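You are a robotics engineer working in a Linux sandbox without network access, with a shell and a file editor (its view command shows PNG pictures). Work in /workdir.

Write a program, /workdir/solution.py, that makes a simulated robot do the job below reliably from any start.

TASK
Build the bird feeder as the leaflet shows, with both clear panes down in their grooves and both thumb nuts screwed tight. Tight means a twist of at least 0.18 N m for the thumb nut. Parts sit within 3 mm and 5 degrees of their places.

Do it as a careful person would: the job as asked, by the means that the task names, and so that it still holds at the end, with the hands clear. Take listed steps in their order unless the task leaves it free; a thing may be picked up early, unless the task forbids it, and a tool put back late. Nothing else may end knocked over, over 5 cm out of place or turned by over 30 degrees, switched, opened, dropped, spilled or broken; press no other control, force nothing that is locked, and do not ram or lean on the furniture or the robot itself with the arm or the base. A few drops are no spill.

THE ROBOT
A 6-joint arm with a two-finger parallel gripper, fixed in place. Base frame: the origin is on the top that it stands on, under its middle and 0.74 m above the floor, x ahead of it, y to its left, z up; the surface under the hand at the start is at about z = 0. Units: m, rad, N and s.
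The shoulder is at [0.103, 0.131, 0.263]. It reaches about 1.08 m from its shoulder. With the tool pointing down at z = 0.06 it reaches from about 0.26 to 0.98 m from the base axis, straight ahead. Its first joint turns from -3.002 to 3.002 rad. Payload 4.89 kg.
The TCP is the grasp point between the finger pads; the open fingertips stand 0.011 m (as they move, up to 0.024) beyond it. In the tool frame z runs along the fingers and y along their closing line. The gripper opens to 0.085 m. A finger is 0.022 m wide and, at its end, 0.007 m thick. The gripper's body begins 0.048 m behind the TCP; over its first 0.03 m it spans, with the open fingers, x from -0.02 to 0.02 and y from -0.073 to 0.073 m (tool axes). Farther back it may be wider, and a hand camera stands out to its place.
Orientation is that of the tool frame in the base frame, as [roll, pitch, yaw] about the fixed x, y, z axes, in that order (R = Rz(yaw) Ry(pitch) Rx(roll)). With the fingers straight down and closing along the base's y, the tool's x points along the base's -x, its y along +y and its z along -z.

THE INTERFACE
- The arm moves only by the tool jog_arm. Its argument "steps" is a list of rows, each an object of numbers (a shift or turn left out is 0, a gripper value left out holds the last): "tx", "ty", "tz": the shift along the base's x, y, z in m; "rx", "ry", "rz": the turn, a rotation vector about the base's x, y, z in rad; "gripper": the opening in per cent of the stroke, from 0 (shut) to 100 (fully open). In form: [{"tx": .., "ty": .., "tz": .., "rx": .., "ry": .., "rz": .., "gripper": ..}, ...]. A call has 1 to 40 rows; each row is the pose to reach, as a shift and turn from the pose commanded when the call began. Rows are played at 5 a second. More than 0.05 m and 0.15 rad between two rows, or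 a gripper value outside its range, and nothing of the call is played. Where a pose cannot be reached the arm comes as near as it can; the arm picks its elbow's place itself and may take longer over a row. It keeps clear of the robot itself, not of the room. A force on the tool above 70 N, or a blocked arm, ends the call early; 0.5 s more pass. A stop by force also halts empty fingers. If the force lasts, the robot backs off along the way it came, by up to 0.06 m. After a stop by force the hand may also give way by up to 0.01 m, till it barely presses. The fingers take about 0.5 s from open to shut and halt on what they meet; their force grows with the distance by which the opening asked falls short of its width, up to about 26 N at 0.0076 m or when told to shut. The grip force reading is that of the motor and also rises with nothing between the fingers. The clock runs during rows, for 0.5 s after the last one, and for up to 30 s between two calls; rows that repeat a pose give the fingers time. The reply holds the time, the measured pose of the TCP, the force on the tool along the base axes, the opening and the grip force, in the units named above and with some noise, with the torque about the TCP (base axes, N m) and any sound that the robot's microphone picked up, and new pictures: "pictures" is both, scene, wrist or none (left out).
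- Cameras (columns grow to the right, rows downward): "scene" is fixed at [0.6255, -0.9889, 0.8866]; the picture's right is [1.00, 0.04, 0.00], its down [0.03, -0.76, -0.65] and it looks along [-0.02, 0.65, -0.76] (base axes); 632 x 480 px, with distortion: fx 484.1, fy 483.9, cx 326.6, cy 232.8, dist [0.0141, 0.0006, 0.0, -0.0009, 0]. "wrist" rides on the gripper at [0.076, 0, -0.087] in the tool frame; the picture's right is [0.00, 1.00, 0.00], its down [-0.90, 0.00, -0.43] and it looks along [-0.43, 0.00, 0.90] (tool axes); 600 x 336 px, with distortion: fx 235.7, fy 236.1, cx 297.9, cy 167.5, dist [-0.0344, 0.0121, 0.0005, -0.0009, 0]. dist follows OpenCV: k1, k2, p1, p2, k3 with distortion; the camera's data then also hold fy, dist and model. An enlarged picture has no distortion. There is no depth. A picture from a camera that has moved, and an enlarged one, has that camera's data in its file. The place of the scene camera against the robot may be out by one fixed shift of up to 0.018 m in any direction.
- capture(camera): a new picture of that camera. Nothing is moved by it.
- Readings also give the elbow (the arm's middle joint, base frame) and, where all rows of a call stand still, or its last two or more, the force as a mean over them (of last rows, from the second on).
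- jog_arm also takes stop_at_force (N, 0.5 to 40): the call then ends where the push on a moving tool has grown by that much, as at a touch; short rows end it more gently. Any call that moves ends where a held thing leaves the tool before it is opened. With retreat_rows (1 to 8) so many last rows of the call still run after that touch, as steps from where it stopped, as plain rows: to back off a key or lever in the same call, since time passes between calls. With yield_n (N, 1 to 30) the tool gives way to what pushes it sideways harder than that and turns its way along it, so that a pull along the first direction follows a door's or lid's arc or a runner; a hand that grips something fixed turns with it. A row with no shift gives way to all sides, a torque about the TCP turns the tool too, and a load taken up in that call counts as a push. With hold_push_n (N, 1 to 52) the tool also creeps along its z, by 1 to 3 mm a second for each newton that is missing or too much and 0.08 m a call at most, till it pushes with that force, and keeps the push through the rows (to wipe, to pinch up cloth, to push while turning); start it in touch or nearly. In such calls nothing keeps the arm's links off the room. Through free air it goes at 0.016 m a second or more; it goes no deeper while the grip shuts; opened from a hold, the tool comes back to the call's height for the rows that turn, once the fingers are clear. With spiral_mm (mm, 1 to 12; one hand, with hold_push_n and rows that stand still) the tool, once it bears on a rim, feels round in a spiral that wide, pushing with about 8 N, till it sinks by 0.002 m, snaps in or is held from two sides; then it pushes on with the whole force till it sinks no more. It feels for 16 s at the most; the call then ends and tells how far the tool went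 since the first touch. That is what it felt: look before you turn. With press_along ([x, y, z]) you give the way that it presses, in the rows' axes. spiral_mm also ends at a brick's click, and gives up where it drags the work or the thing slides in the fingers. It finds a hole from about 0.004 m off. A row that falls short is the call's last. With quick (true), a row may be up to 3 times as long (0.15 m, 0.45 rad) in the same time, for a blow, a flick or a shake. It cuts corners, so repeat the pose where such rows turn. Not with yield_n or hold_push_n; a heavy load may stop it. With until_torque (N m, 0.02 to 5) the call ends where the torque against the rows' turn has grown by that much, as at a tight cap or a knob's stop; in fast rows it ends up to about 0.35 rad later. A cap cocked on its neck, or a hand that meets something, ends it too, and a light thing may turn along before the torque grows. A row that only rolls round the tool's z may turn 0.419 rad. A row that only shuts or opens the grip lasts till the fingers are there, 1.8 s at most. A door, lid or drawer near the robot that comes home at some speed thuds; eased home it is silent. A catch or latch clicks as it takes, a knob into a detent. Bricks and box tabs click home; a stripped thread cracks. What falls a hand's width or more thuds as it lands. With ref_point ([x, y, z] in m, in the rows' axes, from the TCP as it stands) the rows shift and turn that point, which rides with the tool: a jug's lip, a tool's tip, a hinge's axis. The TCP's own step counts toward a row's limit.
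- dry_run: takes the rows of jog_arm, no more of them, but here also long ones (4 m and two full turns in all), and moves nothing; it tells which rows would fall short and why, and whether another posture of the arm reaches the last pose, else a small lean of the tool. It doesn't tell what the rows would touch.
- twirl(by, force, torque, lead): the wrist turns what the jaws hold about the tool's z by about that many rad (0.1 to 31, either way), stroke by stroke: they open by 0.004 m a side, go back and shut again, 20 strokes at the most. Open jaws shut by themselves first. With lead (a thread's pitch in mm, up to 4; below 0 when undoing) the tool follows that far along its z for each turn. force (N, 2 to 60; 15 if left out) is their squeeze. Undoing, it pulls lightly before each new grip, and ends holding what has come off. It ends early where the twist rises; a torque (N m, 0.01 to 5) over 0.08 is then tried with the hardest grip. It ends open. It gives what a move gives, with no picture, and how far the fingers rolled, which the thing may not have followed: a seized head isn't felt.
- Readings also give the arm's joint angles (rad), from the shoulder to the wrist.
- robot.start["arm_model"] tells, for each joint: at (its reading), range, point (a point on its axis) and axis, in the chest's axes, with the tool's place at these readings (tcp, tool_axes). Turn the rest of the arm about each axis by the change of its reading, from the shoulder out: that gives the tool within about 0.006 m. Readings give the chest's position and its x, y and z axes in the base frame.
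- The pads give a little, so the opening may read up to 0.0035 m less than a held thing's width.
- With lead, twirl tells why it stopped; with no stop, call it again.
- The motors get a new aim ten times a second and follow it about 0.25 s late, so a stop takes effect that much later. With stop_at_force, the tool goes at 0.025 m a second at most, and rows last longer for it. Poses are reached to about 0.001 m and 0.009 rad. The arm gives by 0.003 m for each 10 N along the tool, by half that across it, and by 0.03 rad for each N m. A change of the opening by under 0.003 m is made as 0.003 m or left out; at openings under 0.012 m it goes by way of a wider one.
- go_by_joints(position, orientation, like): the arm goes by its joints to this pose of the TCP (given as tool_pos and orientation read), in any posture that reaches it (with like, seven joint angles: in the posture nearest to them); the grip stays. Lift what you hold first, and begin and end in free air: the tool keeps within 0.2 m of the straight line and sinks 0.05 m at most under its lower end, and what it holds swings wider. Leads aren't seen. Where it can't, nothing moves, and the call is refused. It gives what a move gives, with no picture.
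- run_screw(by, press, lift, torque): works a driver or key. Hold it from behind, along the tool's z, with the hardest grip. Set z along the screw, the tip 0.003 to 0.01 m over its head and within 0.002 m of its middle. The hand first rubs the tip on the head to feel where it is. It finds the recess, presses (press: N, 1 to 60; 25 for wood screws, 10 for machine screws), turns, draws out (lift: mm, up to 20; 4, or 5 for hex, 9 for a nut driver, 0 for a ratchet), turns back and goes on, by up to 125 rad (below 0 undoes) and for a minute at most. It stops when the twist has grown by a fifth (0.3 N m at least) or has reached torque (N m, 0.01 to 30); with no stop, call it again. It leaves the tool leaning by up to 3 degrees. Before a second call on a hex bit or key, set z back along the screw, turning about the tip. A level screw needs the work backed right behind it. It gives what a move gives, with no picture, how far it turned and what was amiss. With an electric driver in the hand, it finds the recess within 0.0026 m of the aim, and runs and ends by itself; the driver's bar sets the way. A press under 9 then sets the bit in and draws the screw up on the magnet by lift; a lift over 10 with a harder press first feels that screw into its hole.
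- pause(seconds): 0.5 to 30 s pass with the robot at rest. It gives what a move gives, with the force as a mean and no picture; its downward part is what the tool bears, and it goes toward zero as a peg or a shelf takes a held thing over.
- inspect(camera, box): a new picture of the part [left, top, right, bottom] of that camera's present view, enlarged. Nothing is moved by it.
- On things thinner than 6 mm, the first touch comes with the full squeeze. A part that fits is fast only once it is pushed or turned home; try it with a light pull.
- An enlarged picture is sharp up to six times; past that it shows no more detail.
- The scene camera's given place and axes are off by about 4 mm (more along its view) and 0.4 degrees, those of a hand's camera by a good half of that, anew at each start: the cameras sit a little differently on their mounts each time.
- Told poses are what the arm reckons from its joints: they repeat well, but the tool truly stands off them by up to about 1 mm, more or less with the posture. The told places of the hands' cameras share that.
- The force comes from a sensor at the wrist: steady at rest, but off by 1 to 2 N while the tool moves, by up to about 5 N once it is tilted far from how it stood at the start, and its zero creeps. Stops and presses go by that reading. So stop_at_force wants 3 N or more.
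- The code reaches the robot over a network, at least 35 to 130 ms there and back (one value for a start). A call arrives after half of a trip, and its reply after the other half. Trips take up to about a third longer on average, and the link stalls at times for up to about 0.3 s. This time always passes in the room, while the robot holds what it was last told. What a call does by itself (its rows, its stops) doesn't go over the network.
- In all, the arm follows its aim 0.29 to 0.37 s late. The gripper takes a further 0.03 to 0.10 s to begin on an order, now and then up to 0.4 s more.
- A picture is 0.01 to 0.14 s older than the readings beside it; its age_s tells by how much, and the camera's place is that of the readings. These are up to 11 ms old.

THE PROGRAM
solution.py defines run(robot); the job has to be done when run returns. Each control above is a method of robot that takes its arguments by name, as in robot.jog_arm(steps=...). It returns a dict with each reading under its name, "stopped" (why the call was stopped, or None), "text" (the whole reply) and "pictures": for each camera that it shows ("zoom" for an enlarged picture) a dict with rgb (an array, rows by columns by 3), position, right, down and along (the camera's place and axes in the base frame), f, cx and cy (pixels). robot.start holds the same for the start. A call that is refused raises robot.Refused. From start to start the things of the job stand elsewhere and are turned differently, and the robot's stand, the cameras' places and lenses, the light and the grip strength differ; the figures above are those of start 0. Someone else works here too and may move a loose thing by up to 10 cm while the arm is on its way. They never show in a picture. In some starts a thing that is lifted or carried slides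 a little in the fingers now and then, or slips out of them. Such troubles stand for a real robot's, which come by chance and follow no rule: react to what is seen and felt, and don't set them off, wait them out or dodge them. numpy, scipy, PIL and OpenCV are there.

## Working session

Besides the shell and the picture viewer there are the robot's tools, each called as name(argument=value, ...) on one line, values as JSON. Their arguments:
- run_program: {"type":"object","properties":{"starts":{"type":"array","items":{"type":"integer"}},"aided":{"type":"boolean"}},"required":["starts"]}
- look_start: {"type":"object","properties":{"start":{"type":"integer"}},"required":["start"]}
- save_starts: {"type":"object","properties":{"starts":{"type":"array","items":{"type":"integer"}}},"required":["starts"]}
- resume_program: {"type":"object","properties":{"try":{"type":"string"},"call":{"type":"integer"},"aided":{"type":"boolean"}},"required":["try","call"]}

Start 0 reads:
time: 0.0
tool_pos: [0.5657, -0.0238, 0.3319]
orientation: [-3.142, 0.002, 3.14]
contact_force: [0.0, 0.0, 0.0]
wrist_torque: [0.0, 0.0, 0.0]
finger_gap: 0.0851
gripper_force: 0.0
joint angles: [-0.314, 0.03, 0.0, 1.834, 1.866, 1.571, -0.314]
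elbow: [0.0741, 0.003, 0.688]
chest position: [0.0, 0.0001, 0.263]
chest axes: [[1.0, 0.0, 0.0], [0.0, 1.0, 0.0], [0.0, 0.0, 1.0]]
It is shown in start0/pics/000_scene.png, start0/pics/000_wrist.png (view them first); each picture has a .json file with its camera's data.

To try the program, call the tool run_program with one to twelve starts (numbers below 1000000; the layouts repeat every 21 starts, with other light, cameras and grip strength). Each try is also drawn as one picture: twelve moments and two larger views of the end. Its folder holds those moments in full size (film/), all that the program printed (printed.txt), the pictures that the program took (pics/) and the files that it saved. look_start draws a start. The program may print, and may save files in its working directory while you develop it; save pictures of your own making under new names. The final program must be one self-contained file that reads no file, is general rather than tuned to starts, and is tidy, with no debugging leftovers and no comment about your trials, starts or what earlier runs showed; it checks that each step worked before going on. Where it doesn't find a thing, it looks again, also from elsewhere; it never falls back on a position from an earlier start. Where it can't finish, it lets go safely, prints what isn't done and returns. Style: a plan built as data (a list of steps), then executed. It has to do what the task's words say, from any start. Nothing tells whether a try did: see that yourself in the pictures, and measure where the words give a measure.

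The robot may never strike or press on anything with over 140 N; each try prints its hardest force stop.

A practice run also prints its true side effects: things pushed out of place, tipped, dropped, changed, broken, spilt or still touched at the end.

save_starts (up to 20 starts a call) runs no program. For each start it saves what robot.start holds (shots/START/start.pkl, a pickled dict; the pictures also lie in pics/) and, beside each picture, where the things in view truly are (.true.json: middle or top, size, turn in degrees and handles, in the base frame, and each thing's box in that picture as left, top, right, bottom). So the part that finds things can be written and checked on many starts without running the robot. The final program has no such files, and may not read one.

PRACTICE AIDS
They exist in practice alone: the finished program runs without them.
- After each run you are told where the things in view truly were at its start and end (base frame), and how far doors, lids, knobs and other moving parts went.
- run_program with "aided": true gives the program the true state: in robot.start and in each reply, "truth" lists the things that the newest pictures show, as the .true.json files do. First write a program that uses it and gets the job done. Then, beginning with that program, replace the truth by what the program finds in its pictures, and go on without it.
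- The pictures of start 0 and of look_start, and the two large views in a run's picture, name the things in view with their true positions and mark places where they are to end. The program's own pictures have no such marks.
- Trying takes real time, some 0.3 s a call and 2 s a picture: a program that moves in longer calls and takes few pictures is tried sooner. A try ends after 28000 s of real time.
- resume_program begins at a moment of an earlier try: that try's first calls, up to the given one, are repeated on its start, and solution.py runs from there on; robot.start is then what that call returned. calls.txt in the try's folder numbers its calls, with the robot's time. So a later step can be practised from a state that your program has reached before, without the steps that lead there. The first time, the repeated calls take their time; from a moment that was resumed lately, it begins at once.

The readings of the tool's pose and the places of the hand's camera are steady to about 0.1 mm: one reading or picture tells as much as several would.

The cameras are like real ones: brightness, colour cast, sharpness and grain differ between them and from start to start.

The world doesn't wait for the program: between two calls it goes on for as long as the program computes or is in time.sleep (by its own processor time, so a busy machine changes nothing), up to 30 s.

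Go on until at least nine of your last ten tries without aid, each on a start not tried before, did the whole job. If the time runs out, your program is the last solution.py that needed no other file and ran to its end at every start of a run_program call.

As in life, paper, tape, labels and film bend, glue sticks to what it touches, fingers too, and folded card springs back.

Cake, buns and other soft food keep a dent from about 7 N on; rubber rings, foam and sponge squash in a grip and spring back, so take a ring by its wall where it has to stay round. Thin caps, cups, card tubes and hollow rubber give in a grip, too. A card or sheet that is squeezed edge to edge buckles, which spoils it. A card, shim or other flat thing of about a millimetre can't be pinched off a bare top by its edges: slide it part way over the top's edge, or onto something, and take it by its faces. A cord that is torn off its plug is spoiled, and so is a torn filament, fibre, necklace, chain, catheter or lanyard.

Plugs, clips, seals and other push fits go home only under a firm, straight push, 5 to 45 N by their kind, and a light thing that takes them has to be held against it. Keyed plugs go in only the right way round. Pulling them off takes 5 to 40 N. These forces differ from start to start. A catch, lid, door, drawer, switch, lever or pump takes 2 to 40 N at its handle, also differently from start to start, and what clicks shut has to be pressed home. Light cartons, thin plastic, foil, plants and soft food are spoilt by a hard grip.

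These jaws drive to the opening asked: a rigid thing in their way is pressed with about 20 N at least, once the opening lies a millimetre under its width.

```bash
cd /workdir && ls -laR . | head -50 && cat start0/pics/*.json && nproc && free -g && python3 -c "import cv2, numpy, scipy; print(cv2.__version__, numpy.__version__, scipy.__version__)"
```

```text
.:
total 16
drwxr-xr-x  4 agent agent 4096 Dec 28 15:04 .
drwxr-xr-x 22 root  root  4096 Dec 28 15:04 ..
drwxr-xr-x  2 agent agent 4096 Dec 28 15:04 pics
drwxr-xr-x  3 agent agent 4096 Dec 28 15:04 start0

./pics:
total 8
drwxr-xr-x 2 agent agent 4096 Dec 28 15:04 .
drwxr-xr-x 4 agent agent 4096 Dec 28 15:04 ..

./start0:
total 12
drwxr-xr-x 3 agent agent 4096 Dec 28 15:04 .
drwxr-xr-x 4 agent agent 4096 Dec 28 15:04 ..
drwxr-xr-x 2 agent agent 4096 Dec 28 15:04 pics

./start0/pics:
total 728
drwxr-xr-x 2 agent agent   4096 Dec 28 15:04 .
drwxr-xr-x 3 agent agent   4096 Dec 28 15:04 ..
-rw-r--r-- 1 agent agent    273 Jan  1  1970 000_scene.json
-rw-r--r-- 1 agent agent 448447 Jan  1  1970 000_scene.png
-rw-r--r-- 1 agent agent    276 Jan  1  1970 000_wrist.json
-rw-r--r-- 1 agent agent 277101 Jan  1  1970 000_wrist.png
{"position": [0.6255, -0.9889, 0.8866], "right": [0.9993, 0.0378, 0.0], "down": [0.0287, -0.7583, -0.6512], "along": [-0.0246, 0.6508, -0.7589], "f": 484.1, "cx": 326.6, "cy": 232.8, "fy": 483.9, "dist": [0.0141, 0.0006, 0.0, -0.0009, 0], "model": "radial", "age_s": 0.057}{"position": [0.4896, -0.0242, 0.419], "right": [0.0018, 1.0, -0.0009], "down": [0.9021, -0.0012, 0.4316], "along": [0.4316, -0.0016, -0.9021], "f": 235.7, "cx": 297.9, "cy": 167.5, "fy": 236.1, "dist": [-0.0344, 0.0121, 0.0005, -0.0009, 0], "model": "radial", "age_s": 0.043}2
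               total        used        free      shared  buff/cache   available
Mem:               3           0           3           0           0           3
Swap:              0           0           0
4.12.0 2.3.5 1.16.1
```

View /workdir/start0/pics/000_scene.png

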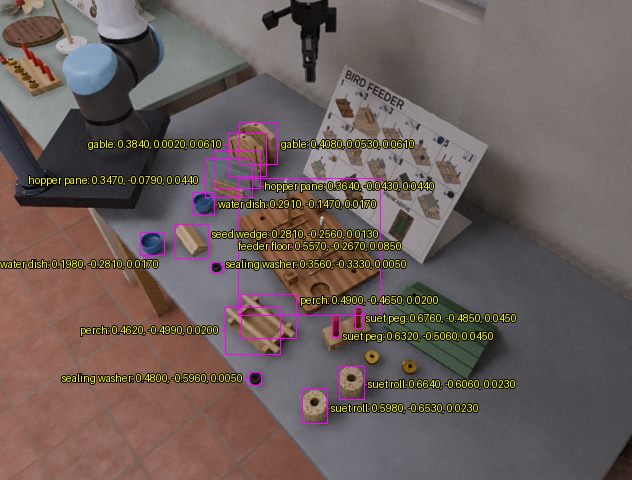

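View /workdir/start0/pics/000_wrist.png

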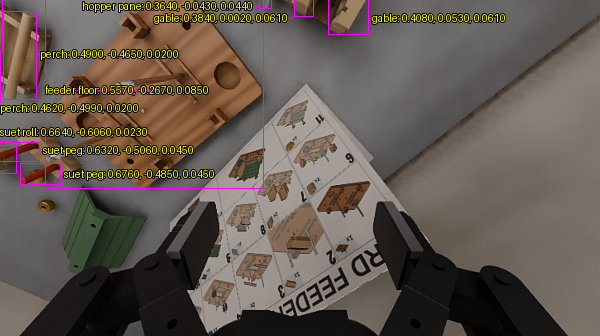

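save_starts(starts=[0,1,2,3,4,5,6,7,8,9,10,11,12,13,14,15,16,17,18,19])

```text
shots/0: start.pkl, pics/000_scene.true.json, pics/000_wrist.true.json
shots/1: start.pkl, pics/000_scene.true.json, pics/000_wrist.true.json
shots/2: start.pkl, pics/000_scene.true.json, pics/000_wrist.true.json
shots/3: start.pkl, pics/000_scene.true.json, pics/000_wrist.true.json
shots/4: start.pkl, pics/000_scene.true.json, pics/000_wrist.true.json
shots/5: start.pkl, pics/000_scene.true.json, pics/000_wrist.true.json
shots/6: start.pkl, pics/000_scene.true.json, pics/000_wrist.true.json
shots/7: start.pkl, pics/000_scene.true.json, pics/000_wrist.true.json
shots/8: start.pkl, pics/000_scene.true.json, pics/000_wrist.true.json
shots/9: start.pkl, pics/000_scene.true.json, pics/000_wrist.true.json
shots/10: start.pkl, pics/000_scene.true.json, pics/000_wrist.true.json
shots/11: start.pkl, pics/000_scene.true.json, pics/000_wrist.true.json
shots/12: start.pkl, pics/000_scene.true.json, pics/000_wrist.true.json
shots/13: start.pkl, pics/000_scene.true.json, pics/000_wrist.true.json
shots/14: start.pkl, pics/000_scene.true.json, pics/000_wrist.true.json
shots/15: start.pkl, pics/000_scene.true.json, pics/000_wrist.true.json
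shots/16: start.pkl, pics/000_scene.true.json, pics/000_wrist.true.json
shots/17: start.pkl, pics/000_scene.true.json, pics/000_wrist.true.json
shots/18: start.pkl, pics/000_scene.true.json, pics/000_wrist.true.json
shots/19: start.pkl, pics/000_scene.true.json, pics/000_wrist.true.json
```

look_start(start=1)

```text
time: 0.0
tool_pos: [0.4201, -0.3015, 0.2823]
orientation: [3.141, 0.0, 3.141]
contact_force: [0.0, 0.0, 0.0]
wrist_torque: [0.0, 0.0, 0.0]
finger_gap: 0.0852
gripper_force: 0.0
joint angles: [-0.986, -0.014, 0.0, 2.016, 2.002, 1.571, -0.986]
elbow: [0.063, 0.009, 0.688]
chest position: [0.0001, 0.0, 0.263]
chest axes: [[1.0, 0.0, 0.0], [0.0, 1.0, 0.0], [0.0, 0.0, 1.0]]
pictures: runs/002_start1/pics/000_scene.png, runs/002_start1/pics/000_wrist.png
```

```bash
cd /workdir && ls -R shots/0 && cat shots/0/pics/000_scene.true.json && echo && cat shots/0/pics/000_wrist.true.json && python3 -c "
import pickle
d=pickle.load(open('shots/0/start.pkl','rb'))
for k,v in d.items():
    if k=='pictures':
        for c,p in v.items():
            print(c,{a:(b if a!='rgb' else b.shape) for a,b in p.items()})
    else: print(k,v)
"
```

```text
shots/0:
pics
start.pkl

shots/0/pics:
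000_scene.json
000_scene.png
000_scene.true.json
000_wrist.json
000_wrist.png
000_wrist.true.json
{"time_s": 0.0, "things": [{"name": "feeder floor", "centre": [0.557, -0.267, 0.085], "size": [0.32, 0.2, 0.169], "yaw": -54.0, "tilt": 0, "foot_top_z": [0.0, 0.169], "box": [238, 178, 380, 315]}, {"name": "gable", "centre": [0.384, 0.002, 0.061], "size": [0.018, 0.1, 0.11], "yaw": -115.0, "tilt": 0, "foot_top_z": [0.006, 0.116], "box": [228, 133, 266, 176]}, {"name": "hopper pane", "centre": [0.347, -0.079, 0.044], "size": [0.13, 0.003, 0.076], "yaw": -25.0, "tilt": 2, "foot_top_z": [0.006, 0.082], "box": [205, 159, 252, 197]}, {"name": "perch", "centre": [0.462, -0.499, 0.02], "size": [0.15, 0.012, 0.012], "yaw": -38.0, "tilt": 0, "foot_top_z": [0.014, 0.026], "box": [225, 307, 280, 354]}, {"name": "suet peg", "centre": [0.632, -0.506, 0.045], "size": [0.012, 0.012, 0.08], "yaw": -65.0, "tilt": 0, "foot_top_z": [0.005, 0.085], "box": [332, 315, 339, 337]}, {"name": "suet roll", "centre": [0.598, -0.653, 0.023], "size": [0.046, 0.046, 0.045], "yaw": 9.0, "tilt": 0, "foot_top_z": [0.0, 0.045], "box": [302, 389, 327, 423]}, {"name": "water dish", "centre": [0.291, -0.147, 0.017], "size": [0.05, 0.05, 0.034], "yaw": -50.0, "tilt": 0, "foot_top_z": [0.0, 0.034], "box": [192, 192, 214, 215]}, {"name": "sealing washer", "centre": [0.356, -0.333, 0.005], "size": [0.022, 0.022, 0.009], "yaw": 8.0, "tilt": 0, "foot_top_z": [0.0, 0.009], "box": [211, 262, 222, 272]}, {"name": "gable", "centre": [0.408, 0.053, 0.061], "size": [0.018, 0.1, 0.11], "yaw": -115.0, "tilt": 0, "foot_top_z": [0.006, 0.116], "box": [239, 122, 277, 164]}, {"name": "hopper pane", "centre": [0.364, -0.043, 0.044], "size": [0.13, 0.003, 0.076], "yaw": -25.0, "tilt": 2, "foot_top_z": [0.006, 0.082], "box": [214, 150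, 260, 188]}, {"name": "perch", "centre": [0.49, -0.465, 0.02], "size": [0.15, 0.012, 0.012], "yaw": -38.0, "tilt": 0, "foot_top_z": [0.014, 0.026], "box": [241, 294, 296, 338]}, {"name": "suet peg", "centre": [0.676, -0.485, 0.045], "size": [0.012, 0.012, 0.08], "yaw": -65.0, "tilt": 0, "foot_top_z": [0.005, 0.085], "box": [355, 307, 362, 328]}, {"name": "suet roll", "centre": [0.664, -0.606, 0.023], "size": [0.046, 0.046, 0.045], "yaw": 123.0, "tilt": 0, "foot_top_z": [0.0, 0.045], "box": [339, 366, 364, 399]}, {"name": "water dish", "centre": [0.198, -0.281, 0.017], "size": [0.05, 0.05, 0.034], "yaw": 56.0, "tilt": 0, "foot_top_z": [0.0, 0.034], "box": [140, 232, 164, 255]}, {"name": "sealing washer", "centre": [0.48, -0.596, 0.005], "size": [0.022, 0.022, 0.009], "yaw": -84.0, "tilt": 0, "foot_top_z": [0.0, 0.009], "box": [249, 372, 261, 385]}, {"name": "seed wedge", "centre": [0.281, -0.256, 0.013], "size": [0.09, 0.04, 0.026], "yaw": -50.0, "tilt": 0, "foot_top_z": [0.0, 0.026], "box": [175, 224, 208, 258]}]}
{"time_s": 0.0, "things": [{"name": "feeder floor", "centre": [0.557, -0.267, 0.085], "size": [0.32, 0.2, 0.169], "yaw": -54.0, "tilt": 0, "foot_top_z": [0.0, 0.169], "box": [45, -3, 263, 188]}, {"name": "gable", "centre": [0.384, 0.002, 0.061], "size": [0.018, 0.1, 0.11], "yaw": -115.0, "tilt": 0, "foot_top_z": [0.006, 0.116], "box": [294, -3, 313, 16]}, {"name": "hopper pane", "centre": [0.347, -0.079, 0.044], "size": [0.13, 0.003, 0.076], "yaw": -25.0, "tilt": 2, "foot_top_z": [0.006, 0.082]}, {"name": "perch", "centre": [0.462, -0.499, 0.02], "size": [0.15, 0.012, 0.012], "yaw": -38.0, "tilt": 0, "foot_top_z": [0.014, 0.026], "box": [-11, -3, 2, 51]}, {"name": "suet peg", "centre": [0.632, -0.506, 0.045], "size": [0.012, 0.012, 0.08], "yaw": -65.0, "tilt":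 0, "foot_top_z": [0.005, 0.085], "box": [-9, 142, 39, 161]}, {"name": "suet roll", "centre": [0.598, -0.653, 0.023], "size": [0.046, 0.046, 0.045], "yaw": 9.0, "tilt": 0, "foot_top_z": [0.0, 0.045]}, {"name": "water dish", "centre": [0.291, -0.147, 0.017], "size": [0.05, 0.05, 0.034], "yaw": -50.0, "tilt": 0, "foot_top_z": [0.0, 0.034]}, {"name": "sealing washer", "centre": [0.356, -0.333, 0.005], "size": [0.022, 0.022, 0.009], "yaw": 8.0, "tilt": 0, "foot_top_z": [0.0, 0.009]}, {"name": "gable", "centre": [0.408, 0.053, 0.061], "size": [0.018, 0.1, 0.11], "yaw": -115.0, "tilt": 0, "foot_top_z": [0.006, 0.116], "box": [328, -3, 368, 34]}, {"name": "hopper pane", "centre": [0.364, -0.043, 0.044], "size": [0.13, 0.003, 0.076], "yaw": -25.0, "tilt": 2, "foot_top_z": [0.006, 0.082], "box": [259, -3, 271, 8]}, {"name": "perch", "centre": [0.49, -0.465, 0.02], "size": [0.15, 0.012, 0.012], "yaw": -38.0, "tilt": 0, "foot_top_z": [0.014, 0.026], "box": [3, 11, 36, 99]}, {"name": "suet peg", "centre": [0.676, -0.485, 0.045], "size": [0.012, 0.012, 0.08], "yaw": -65.0, "tilt": 0, "foot_top_z": [0.005, 0.085], "box": [20, 163, 60, 184]}, {"name": "suet roll", "centre": [0.664, -0.606, 0.023], "size": [0.046, 0.046, 0.045], "yaw": 123.0, "tilt": 0, "foot_top_z": [0.0, 0.045], "box": [-9, 145, 16, 173]}, {"name": "water dish", "centre": [0.198, -0.281, 0.017], "size": [0.05, 0.05, 0.034], "yaw": 56.0, "tilt": 0, "foot_top_z": [0.0, 0.034]}, {"name": "sealing washer", "centre": [0.48, -0.596, 0.005], "size": [0.022, 0.022, 0.009], "yaw": -84.0, "tilt": 0, "foot_top_z": [0.0, 0.009]}, {"name": "seed wedge", "centre": [0.281, -0.256, 0.013], "size": [0.09, 0.04, 0.026], "yaw": -50.0, "tilt": 0, "foot_top_z": [0.0, 0.026]}]}stopped None
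text time: 0.0
tool_pos: [0.5657, -0.0238, 0.3319]
orientation: [-3.142, 0.002, 3.14]
contact_force: [0.0, 0.0, 0.0]
wrist_torque: [0.0, 0.0, 0.0]
finger_gap: 0.0851
gripper_force: 0.0
joint angles: [-0.314, 0.03, 0.0, 1.834, 1.866, 1.571, -0.314]
elbow: [0.0741, 0.003, 0.688]
chest position: [0.0, 0.0001, 0.263]
chest axes: [[1.0, 0.0, 0.0], [0.0, 1.0, 0.0], [0.0, 0.0, 1.0]]
time 0.0
tool_pos [0.5657, -0.0238, 0.3319]
orientation [-3.142, 0.002, 3.14]
contact_force [0.0, 0.0, 0.0]
wrist_torque [0.0, 0.0, 0.0]
finger_gap 0.0851
gripper_force 0.0
joint angles [-0.314, 0.03, 0.0, 1.834, 1.866, 1.571, -0.314]
elbow [0.0741, 0.003, 0.688]
chest position [0.0, 0.0001, 0.263]
chest axes [[1.0, 0.0, 0.0], [0.0, 1.0, 0.0], [0.0, 0.0, 1.0]]
scene {'position': array([ 0.6255, -0.9889,  0.8866]), 'right': array([0.9993, 0.0378, 0.    ]), 'down': array([ 0.0287, -0.7583, -0.6512]), 'along': array([-0.0246,  0.6508, -0.7589]), 'f': 484.1, 'cx': 326.6, 'cy': 232.8, 'fy': 483.9, 'dist': array([ 0.0141,  0.0006,  0.    , -0.0009,  0.    ]), 'model': 'radial', 'age_s': 0.057, 'rgb': (480, 632, 3)}
wrist {'position': array([ 0.4896, -0.0242,  0.419 ]), 'right': array([ 1.8e-03,  1.0e+00, -9.0e-04]), 'down': array([ 0.9021, -0.0012,  0.4316]), 'along': array([ 0.4316, -0.0016, -0.9021]), 'f': 235.7, 'cx': 297.9, 'cy': 167.5, 'fy': 236.1, 'dist': array([-0.0344,  0.0121,  0.0005, -0.0009,  0.    ]), 'model': 'radial', 'age_s': 0.043, 'rgb': (336, 600, 3)}
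arm_model {'at': [-0.31486, 0.03019, 0.0, 1.83521, 1.86663, 1.57132, -0.31364], 'range': [[-2.96706, 2.96706], [-1.65806, 1.95477], [0.0, 0.0], [0.03491, 2.86234], [-1.15192, 4.76475], [-2.96706, 2.96706], [-3.05433, 3.05433]], 'point': [[0.06, 0.0, 0.0], [0.1027, 0.1312, 0.0], [0.1027, 0.1312, 0.0], [0.0744, 0.0027, 0.4248], [0.4311, -0.1135, 0.311], [0.4704, 0.0073, 0.311], [0.5656, -0.0238, 0.2111]], 'axis': [[0.0, 0.0, 1.0], [0.3097, 0.9508, 0.0], [0.0, 0.0, 0.0], [0.3097, 0.9508, 0.0], [-0.3097, -0.9508, 0.0], [-0.9508, 0.3097, -0.0011], [0.0009, -0.0009, -1.0]], 'slides': [False, False, False, False, False, False, False], 'tcp': [0.5657, -0.0239, 0.0691], 'tool_axes': [[-1.0, 0.0012, -0.0009], [0.0012, 1.0, -0.0009], [0.0009, -0.0009, -1.0]]}
```

View /workdir/runs/002_start1/pics/000_scene.png

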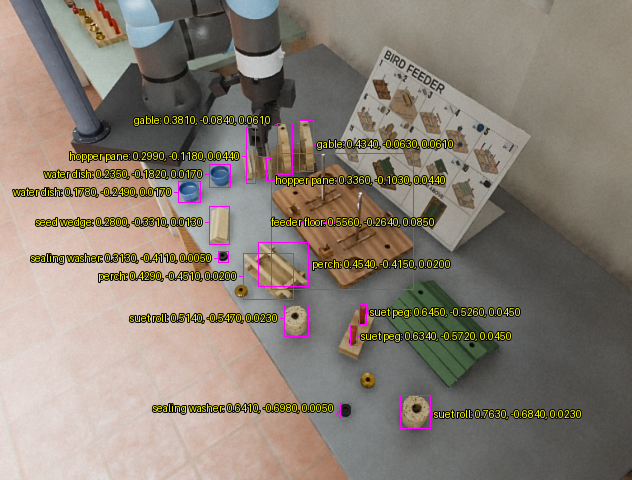

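View /workdir/runs/002_start1/pics/000_wrist.png

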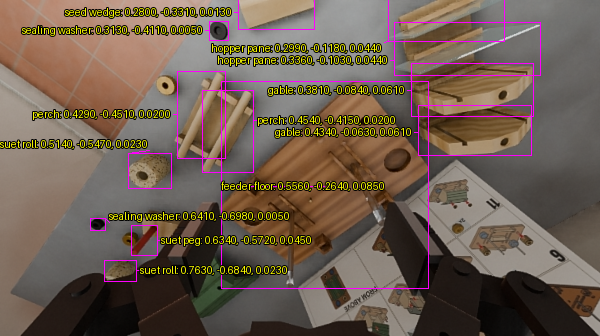

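```bash
cd /workdir && cat > solution.py <<'EOF'
import numpy as np
def run(robot):
    print([ (t['name'], t['centre']) for t in robot.start.get('truth', [])] if isinstance(robot.start.get('truth'), list) else robot.start.get('truth'))
    for box in ([295,60,495,270],[320,80,420,160],[390,110,490,190],[305,120,405,200],[370,160,470,240],[340,190,440,270],
                [235,185,385,315],[195,115,295,205],[215,285,315,360],[310,295,430,385],[380,275,500,385],[130,185,240,280]):
        r = robot.inspect(camera='scene', box=box)
        print(r['text'])
        print({k:(v if k!='rgb' else v.shape) for k,v in r['pictures']['zoom'].items()})
        print(r.get('truth'))
EOF
```

```text
(no output)
```

run_program(starts=[0], aided=true)

```text
start 0: the program ran to its end; ended at 1 s after 12 calls; force stops 0; side effects: none; picture: runs/003_start0/film.png
truly, at the start (base frame, m): feeder floor middle [0.557, -0.267, 0.085], turned -54.0 degrees; gable middle [0.384, 0.002, 0.061], turned -115.0 degrees; hopper pane middle [0.347, -0.079, 0.044], turned -25.0 degrees; perch middle [0.462, -0.499, 0.02], turned -38.0 degrees; suet peg middle [0.632, -0.506, 0.045], turned -65.0 degrees; suet roll middle [0.598, -0.653, 0.023], turned 9.0 degrees; water dish middle [0.291, -0.147, 0.017], turned -50.0 degrees; sealing washer middle [0.356, -0.333, 0.005], turned 8.0 degrees; gable middle [0.408, 0.053, 0.061], turned -115.0 degrees; hopper pane middle [0.364, -0.043, 0.044], turned -25.0 degrees; perch middle [0.49, -0.465, 0.02], turned -38.0 degrees; suet peg middle [0.676, -0.485, 0.045], turned -65.0 degrees; suet roll middle [0.664, -0.606, 0.023], turned 123.0 degrees; water dish middle [0.198, -0.281, 0.017], turned 56.0 degrees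; sealing washer middle [0.48, -0.596, 0.005], turned -84.0 degrees; seed wedge middle [0.281, -0.256, 0.013], turned -50.0 degrees
truly, at the end (base frame, m): feeder floor middle [0.557, -0.267, 0.085], turned -54.0 degrees; gable middle [0.384, 0.002, 0.061], turned -115.0 degrees; hopper pane middle [0.347, -0.079, 0.044], turned -25.0 degrees; perch middle [0.462, -0.499, 0.02], turned -38.0 degrees; suet peg middle [0.632, -0.506, 0.045], turned -65.0 degrees; suet roll middle [0.598, -0.653, 0.023], turned 9.0 degrees; water dish middle [0.291, -0.147, 0.017], turned -50.0 degrees; sealing washer middle [0.356, -0.333, 0.005], turned 8.0 degrees; gable middle [0.408, 0.053, 0.061], turned -115.0 degrees; hopper pane middle [0.364, -0.043, 0.044], turned -25.0 degrees; perch middle [0.49, -0.465, 0.02], turned -38.0 degrees; suet peg middle [0.676, -0.485, 0.045], turned -65.0 degrees; suet roll middle [0.664, -0.606, 0.023], turned 123.0 degrees; water dish middle [0.198, -0.281, 0.017], turned 56.0 degrees; sealing washer middle [0.48, -0.596, 0.005], turned -84.0 degrees; seed wedge middle [0.281, -0.256, 0.013], turned -50.0 degrees
osition': array([ 0.6255, -0.9889,  0.8866]), 'right': array([0.9993, 0.0378, 0.    ]), 'down': array([ 0.0287, -0.7583, -0.6512]), 'along': array([-0.0246,  0.6508, -0.7589]), 'f': 2441.1, 'cx': 1028.1, 'cy': 240.7, 'age_s': 0.078, 'rgb': (479, 632, 3)}
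[{'name': 'feeder floor', 'centre': [0.557, -0.267, 0.085], 'size': [0.32, 0.2, 0.169], 'yaw': -54.0, 'tilt': 0, 'foot_top_z': [0.0, 0.169]}, {'name': 'gable', 'centre': [0.384, 0.002, 0.061], 'size': [0.018, 0.1, 0.11], 'yaw': -115.0, 'tilt': 0, 'foot_top_z': [0.006, 0.116]}, {'name': 'hopper pane', 'centre': [0.347, -0.079, 0.044], 'size': [0.13, 0.003, 0.076], 'yaw': -25.0, 'tilt': 2, 'foot_top_z': [0.006, 0.082]}, {'name': 'perch', 'centre': [0.462, -0.499, 0.02], 'size': [0.15, 0.012, 0.012], 'yaw': -38.0, 'tilt': 0, 'foot_top_z': [0.014, 0.026]}, {'name': 'suet peg', 'centre': [0.632, -0.506, 0.045], 'size': [0.012, 0.012, 0.08], 'yaw': -65.0, 'tilt': 0, 'foot_top_z': [0.005, 0.085]}, {'name': 'suet roll', 'centre': [0.598, -0.653, 0.023], 'size': [0.046, 0.046, 0.045], 'yaw': 9.0, 'tilt': 0, 'foot_top_z': [0.0, 0.045]}, {'name': 'water dish', 'centre': [0.291, -0.147, 0.017], 'size': [0.05, 0.05, 0.034], 'yaw': -50.0, 'tilt': 0, 'foot_top_z': [0.0, 0.034]}, {'name': 'sealing washer', 'centre': [0.356, -0.333, 0.005], 'size': [0.022, 0.022, 0.009], 'yaw': 8.0, 'tilt': 0, 'foot_top_z': [0.0, 0.009]}, {'name': 'gable', 'centre': [0.408, 0.053, 0.061], 'size': [0.018, 0.1, 0.11], 'yaw': -115.0, 'tilt': 0, 'foot_top_z': [0.006, 0.116]}, {'name': 'hopper pane', 'centre': [0.364, -0.043, 0.044], 'size': [0.13, 0.003, 0.076], 'yaw': -25.0, 'tilt': 2, 'foot_top_z': [0.006, 0.082]}, {'name': 'perch', 'centre': [0.49, -0.465, 0.02], 'size': [0.15, 0.012, 0.012], 'yaw': -38.0, 'tilt': 0, 'foot_top_z': [0.014, 0.026]}, {'name': 'suet peg', 'centre': [0.676, -0.485, 0.045], 'size': [0.012, 0.012, 0.08], 'yaw': -65.0, 'tilt': 0, 'foot_top_z': [0.005, 0.085]}, {'name': 'suet roll', 'centre': [0.664, -0.606, 0.023], 'size': [0.046, 0.046, 0.045], 'yaw': 123.0, 'tilt': 0, 'foot_top_z':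 [0.0, 0.045]}, {'name': 'water dish', 'centre': [0.198, -0.281, 0.017], 'size': [0.05, 0.05, 0.034], 'yaw': 56.0, 'tilt': 0, 'foot_top_z': [0.0, 0.034]}, {'name': 'sealing washer', 'centre': [0.48, -0.596, 0.005], 'size': [0.022, 0.022, 0.009], 'yaw': -84.0, 'tilt': 0, 'foot_top_z': [0.0, 0.009]}, {'name': 'seed wedge', 'centre': [0.281, -0.256, 0.013], 'size': [0.09, 0.04, 0.026], 'yaw': -50.0, 'tilt': 0, 'foot_top_z': [0.0, 0.026]}]
```

```bash
cd /workdir && ls -R runs/003_start0 | head -70; cat runs/003_start0/calls.txt; head -c 1500 runs/003_start0/printed.txt
```

```text
runs/003_start0:
calls.txt
film
film.png
pics
printed.txt
solution.py

runs/003_start0/film:
00_0s.png
01_0s.png
02_0s.png
03_0s.png
04_0s.png
05_0s.png
06_1s.png
07_1s.png
08_1s.png
09_1s.png
10_1s.png
11_1s.png

runs/003_start0/pics:
000_scene.json
000_scene.png
000_wrist.json
000_wrist.png
001_zoom.json
001_zoom.png
002_zoom.json
002_zoom.png
003_zoom.json
003_zoom.png
004_zoom.json
004_zoom.png
005_zoom.json
005_zoom.png
006_zoom.json
006_zoom.png
007_zoom.json
007_zoom.png
008_zoom.json
008_zoom.png
009_zoom.json
009_zoom.png
010_zoom.json
010_zoom.png
011_zoom.json
011_zoom.png
012_zoom.json
012_zoom.png
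1 0.1 s inspect
2 0.1 s inspect
3 0.1 s inspect
4 0.2 s inspect
5 0.2 s inspect
6 0.3 s inspect
7 0.4 s inspect
8 0.4 s inspect
9 0.5 s inspect
10 0.5 s inspect
11 0.6 s inspect
12 0.6 s inspect
[('feeder floor', [0.557, -0.267, 0.085]), ('gable', [0.384, 0.002, 0.061]), ('hopper pane', [0.347, -0.079, 0.044]), ('perch', [0.462, -0.499, 0.02]), ('suet peg', [0.632, -0.506, 0.045]), ('suet roll', [0.598, -0.653, 0.023]), ('water dish', [0.291, -0.147, 0.017]), ('sealing washer', [0.356, -0.333, 0.005]), ('gable', [0.408, 0.053, 0.061]), ('hopper pane', [0.364, -0.043, 0.044]), ('perch', [0.49, -0.465, 0.02]), ('suet peg', [0.676, -0.485, 0.045]), ('suet roll', [0.664, -0.606, 0.023]), ('water dish', [0.198, -0.281, 0.017]), ('sealing washer', [0.48, -0.596, 0.005]), ('seed wedge', [0.281, -0.256, 0.013])]
2.28 times; it has an f, cx and cy of its own
{'position': array([ 0.6255, -0.9889,  0.8866]), 'right': array([0.9993, 0.0378, 0.    ]), 'down': array([ 0.0287, -0.7583, -0.6512]), 'along': array([-0.0246,  0.6508, -0.7589]), 'f': 1104.6, 'cx': 160.1, 'cy': 393.8, 'age_s': 0.107, 'rgb': (479, 632, 3)}
[{'name': 'feeder floor', 'centre': [0.557, -0.267, 0.085], 'size': [0.32, 0.2, 0.169], 'yaw': -54.0, 'tilt': 0, 'foot_top_z': [0.0, 0.169]}, {'name': 'gable', 'centre': [0.384, 0.002, 0.061], 'size': [0.018, 0.1, 0.11], 'yaw': -115.0, 'tilt': 0, 'foot_top_z': [0.006, 0.116]}, {'name': 'hopper pane', 'centre': [0.347, -0.079, 0.044], 'size': [0.13, 0.003, 0.076], 'yaw': -25.0, 'tilt': 2, 'foot_top_z': [0.006, 0.082]}, {'name': 'perch', 'centre': [0.462, -0.499, 0.02], 'size': [0.15, 0.012, 0.012], 'yaw': -38.0, 'tilt': 0, 'foot_top_z': [0.014, 0.026]}, {'name': 'suet pe
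```

View /workdir/runs/003_start0/pics/001_zoom.png

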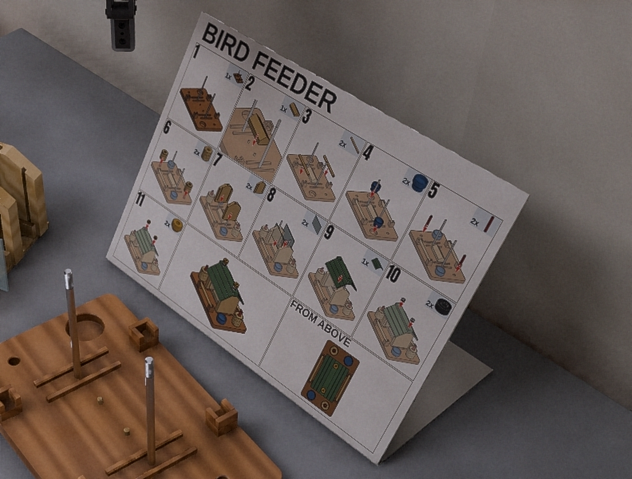

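View /workdir/runs/003_start0/pics/007_zoom.png

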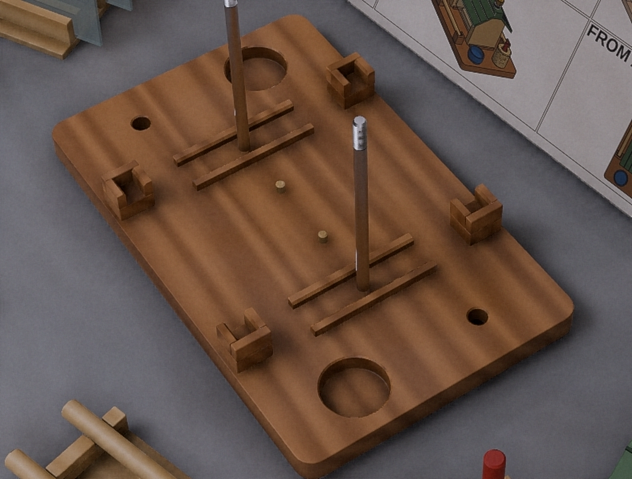

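View /workdir/runs/003_start0/film.png

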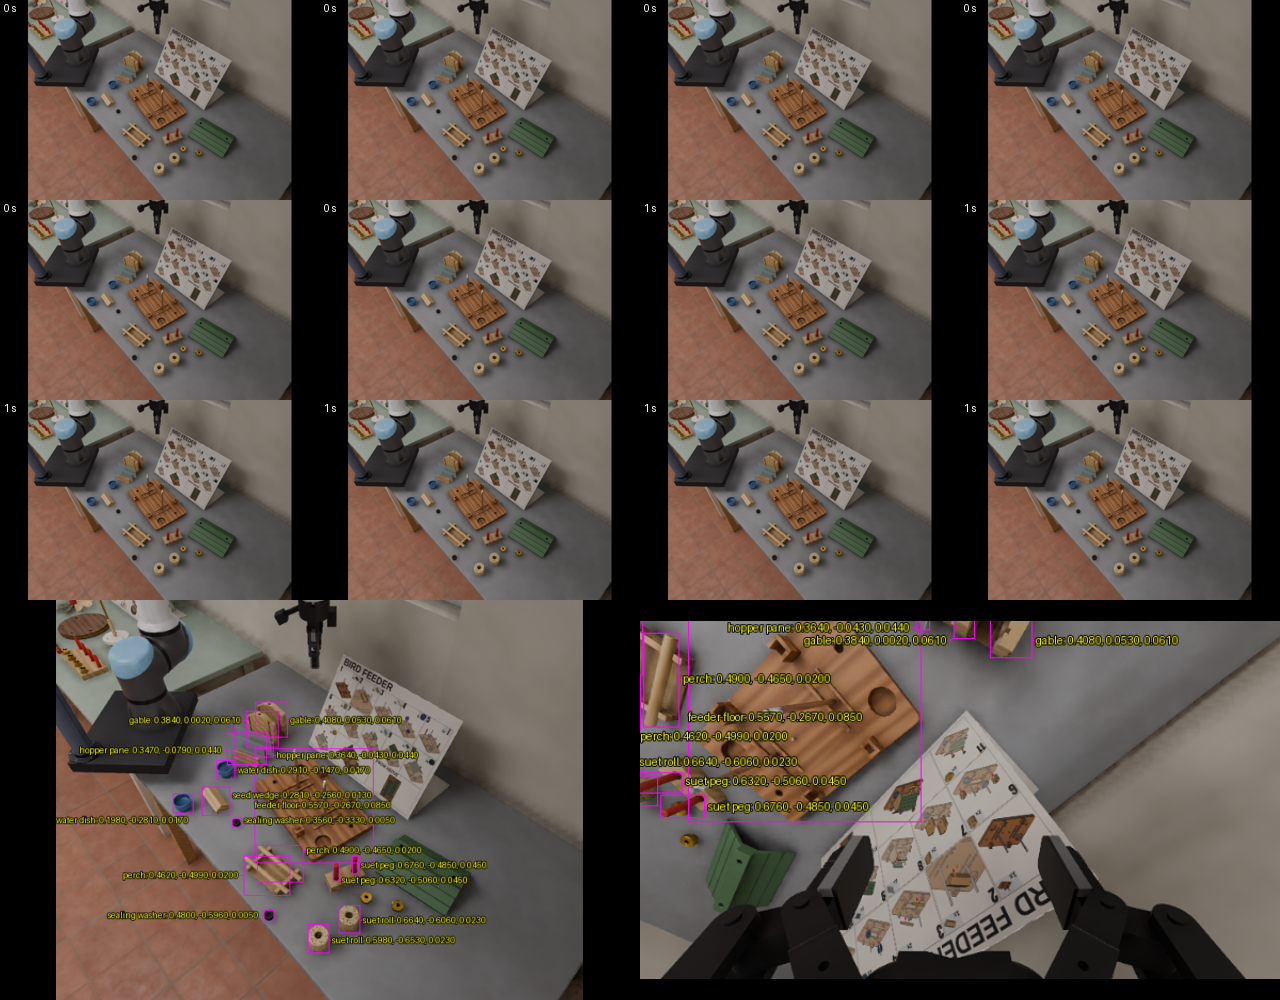

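```bash
cd /workdir && mkdir -p dev && cat > dev/mont.py <<'EOF'
import sys, cv2, numpy as np
def mont(files, out, cols=2, w=None):
    ims=[cv2.imread(f) if isinstance(f,str) else f for f in files]
    if w: ims=[cv2.resize(i,(w,int(i.shape[0]*w/i.shape[1])),interpolation=cv2.INTER_AREA if w<i.shape[1] else cv2.INTER_CUBIC) for i in ims]
    H=max(i.shape[0] for i in ims); W=max(i.shape[1] for i in ims)
    rows=(len(ims)+cols-1)//cols
    M=np.zeros((rows*H,cols*W,3),np.uint8)
    for k,i in enumerate(ims):
        M[(k//cols)*H:(k//cols)*H+i.shape[0],(k%cols)*W:(k%cols)*W+i.shape[1]]=i
    cv2.imwrite(out,M)
if __name__=='__main__':
    out=sys.argv[1]; cols=int(sys.argv[2]); w=int(sys.argv[3])
    mont(sys.argv[4:],out,cols,w or None)
EOF
python3 dev/mont.py pics/a.png 2 0 runs/003_start0/pics/0{08,09,10,11}_zoom.png
```

```text
(no output)
```

View /workdir/pics/a.png

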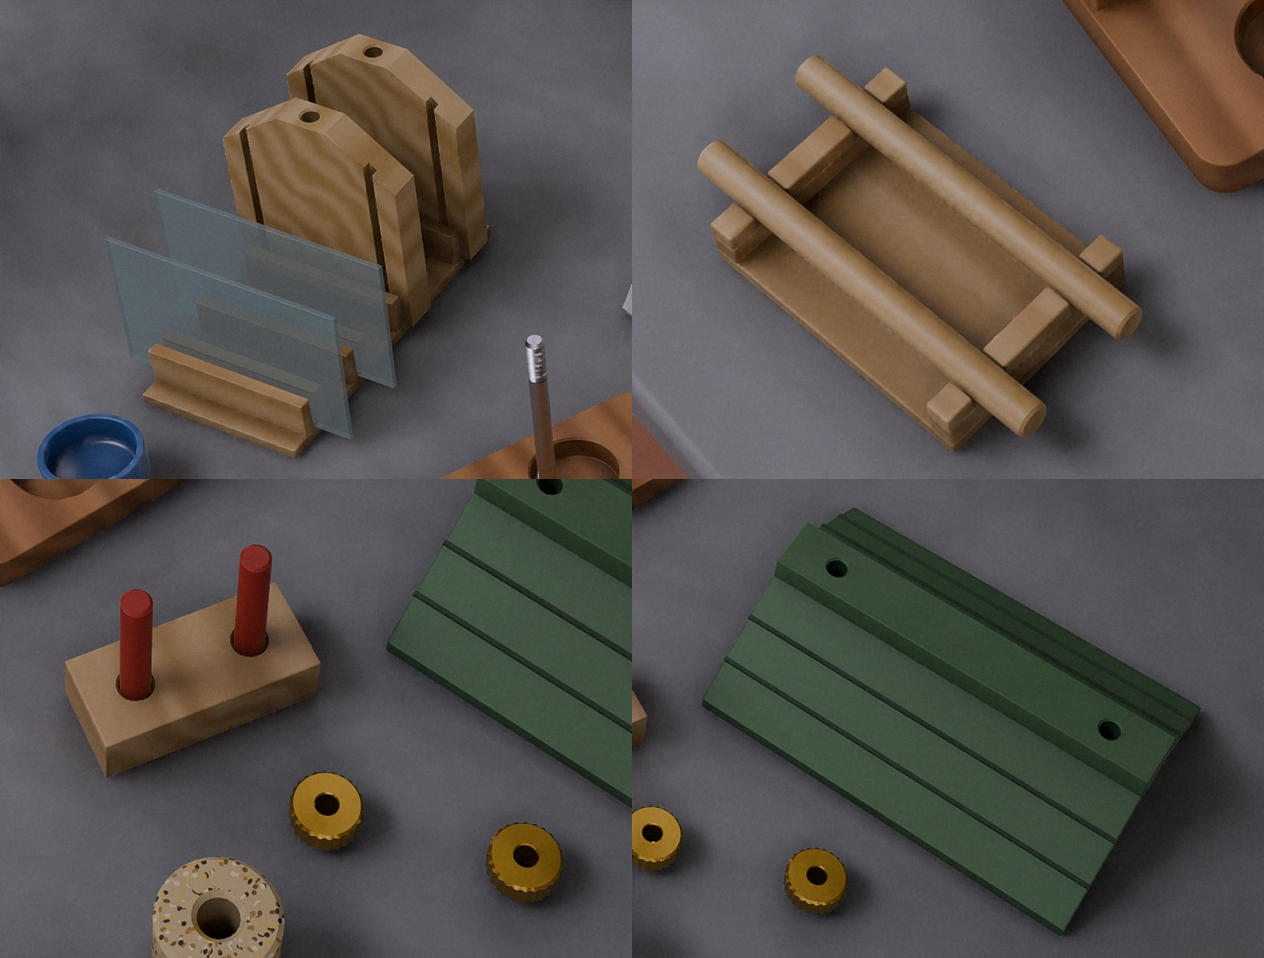

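```bash
cd /workdir && cat > dev/m1.py <<'EOF'
import pickle, cv2, sys, json, numpy as np
sys.path.insert(0,'dev')
from mont import mont
ims=[]
for s in range(20):
    d=pickle.load(open(f'shots/{s}/start.pkl','rb'))
    im=d['pictures']['scene']['rgb'][:,:,::-1].copy()
    cv2.putText(im,str(s),(5,30),0,1,(0,255,255),2)
    ims.append(im)
    p=d['pictures']['scene']; w=d['pictures']['wrist']
    T=json.load(open(f'shots/{s}/pics/000_scene.true.json'))['things']
    print(s,d['tool_pos'],d['chest position'],p['position'],p['f'],w['f'],len(T),T[0]['centre'],T[0]['yaw'],T[0]['size'],T[0]['foot_top_z'])
mont(ims[2:11],'pics/a.png',3,600)
mont(ims[11:20],'pics/b.png',3,600)
EOF
python3 dev/m1.py
```

```text
0 [0.5657, -0.0238, 0.3319] [0.0, 0.0001, 0.263] [ 0.6255 -0.9889  0.8866] 484.1 235.7 16 [0.557, -0.267, 0.085] -54.0 [0.32, 0.2, 0.169] [0.0, 0.169]
1 [0.4201, -0.3015, 0.2823] [0.0001, 0.0, 0.263] [ 0.6598 -0.9655  0.8772] 475.2 235.7 16 [0.556, -0.264, 0.085] -46.0 [0.32, 0.2, 0.169] [0.0, 0.169]
2 [0.2138, -0.4651, 0.3124] [-0.0001, 0.0002, 0.263] [ 0.5782 -1.2414  0.6201] 590.9 235.7 16 [0.536, -0.296, 0.085] -42.0 [0.32, 0.2, 0.169] [0.0, 0.169]
3 [0.5704, -0.2748, 0.3326] [-0.0, -0.0001, 0.263] [ 0.7114 -1.004   0.8962] 427.4 235.7 16 [0.565, -0.273, 0.085] -40.0 [0.32, 0.2, 0.169] [0.0, 0.169]
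4 [0.5045, 0.0522, 0.2639] [0.0002, -0.0001, 0.2628] [-0.0549 -0.397   0.9462] 488.7 235.7 16 [0.526, -0.285, 0.085] -49.0 [0.32, 0.2, 0.169] [0.0, 0.169]
5 [-0.055, 0.6022, 0.2534] [0.0, -0.0001, 0.2629] [ 0.3557 -0.5855  0.7717] 659.1 235.7 16 [0.268, 0.533, 0.085] 56.0 [0.32, 0.2, 0.169] [0.0, 0.169]
6 [0.5246, -0.0281, 0.2904] [0.0, 0.0001, 0.2631] [-0.1326 -0.0451  0.7844] 504.4 235.7 16 [0.508, -0.302, 0.085] -31.0 [0.32, 0.2, 0.169] [0.0, 0.169]
7 [0.4249, -0.4027, 0.3169] [0.0, 0.0, 0.2632] [-0.2982 -0.4309  0.8286] 495.7 235.7 16 [0.519, -0.328, 0.085] -42.0 [0.32, 0.2, 0.169] [0.0, 0.169]
8 [0.4592, -0.1124, 0.2758] [0.0001, 0.0, 0.2631] [ 0.5071 -1.2131  0.6702] 602.6 235.7 16 [0.527, -0.312, 0.085] -45.0 [0.32, 0.2, 0.169] [0.0, 0.169]
9 [0.4125, -0.1989, 0.2746] [-0.0, 0.0, 0.2629] [ 0.65   -1.1994  0.748 ] 573.5 235.7 16 [0.573, -0.311, 0.085] -39.0 [0.32, 0.2, 0.169] [0.0, 0.169]
10 [0.4689, -0.1172, 0.2844] [0.0, -0.0001, 0.2632] [-0.2769 -0.4529  0.8   ] 512.8 235.7 16 [0.552, -0.271, 0.085] -47.0 [0.32, 0.2, 0.169] [0.0, 0.169]
11 [0.1454, -0.588, 0.2569] [0.0, -0.0001, 0.2632] [ 0.5312 -1.1657  0.7437] 502.9 235.7 16 [0.576, -0.26, 0.085] -45.0 [0.32, 0.2, 0.169] [0.0, 0.169]
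12 [0.5652, 0.1092, 0.2947] [-0.0, -0.0, 0.263] [-0.0552 -0.506   0.8231] 640.3 235.7 16 [0.62, 0.001, 0.085] -12.0 [0.32, 0.2, 0.169] [0.0, 0.169]
13 [0.5556, -0.2371, 0.2408] [0.0, 0.0, 0.263] [ 0.5293 -1.265   0.6932] 599.8 235.7 16 [0.542, -0.256, 0.085] -39.0 [0.32, 0.2, 0.169] [0.0, 0.169]
14 [0.4845, -0.304, 0.3324] [0.0001, -0.0001, 0.263] [-0.1362 -0.3783  0.9544] 535.9 235.7 16 [0.443, -0.357, 0.085] -46.0 [0.32, 0.2, 0.169] [0.0, 0.169]
15 [0.2376, -0.4537, 0.268] [0.0001, 0.0001, 0.2629] [ 0.5279 -1.2727  1.2138] 659.1 235.7 16 [0.525, -0.285, 0.085] -41.0 [0.32, 0.2, 0.169] [0.0, 0.169]
16 [0.6273, 0.0958, 0.3298] [0.0, 0.0001, 0.263] [ 0.7568 -0.8954  0.9216] 437.5 235.7 16 [0.558, -0.323, 0.085] -46.0 [0.32, 0.2, 0.169] [0.0, 0.169]
17 [-0.0429, 0.6257, 0.2974] [-0.0001, -0.0001, 0.263] [0.9818 0.6587 0.8165] 453.7 235.7 16 [0.254, 0.544, 0.085] 44.0 [0.32, 0.2, 0.169] [0.0, 0.169]
18 [0.0509, -0.4725, 0.2889] [0.0001, 0.0002, 0.2631] [ 0.5907 -1.0942  0.9285] 453.5 235.7 16 [0.474, -0.375, 0.085] -45.0 [0.32, 0.2, 0.169] [0.0, 0.169]
19 [0.4696, -0.3703, 0.2783] [0.0001, -0.0003, 0.2631] [-0.2409 -0.3627  0.7414] 538.9 235.7 16 [0.551, -0.315, 0.085] -44.0 [0.32, 0.2, 0.169] [0.0, 0.169]
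```

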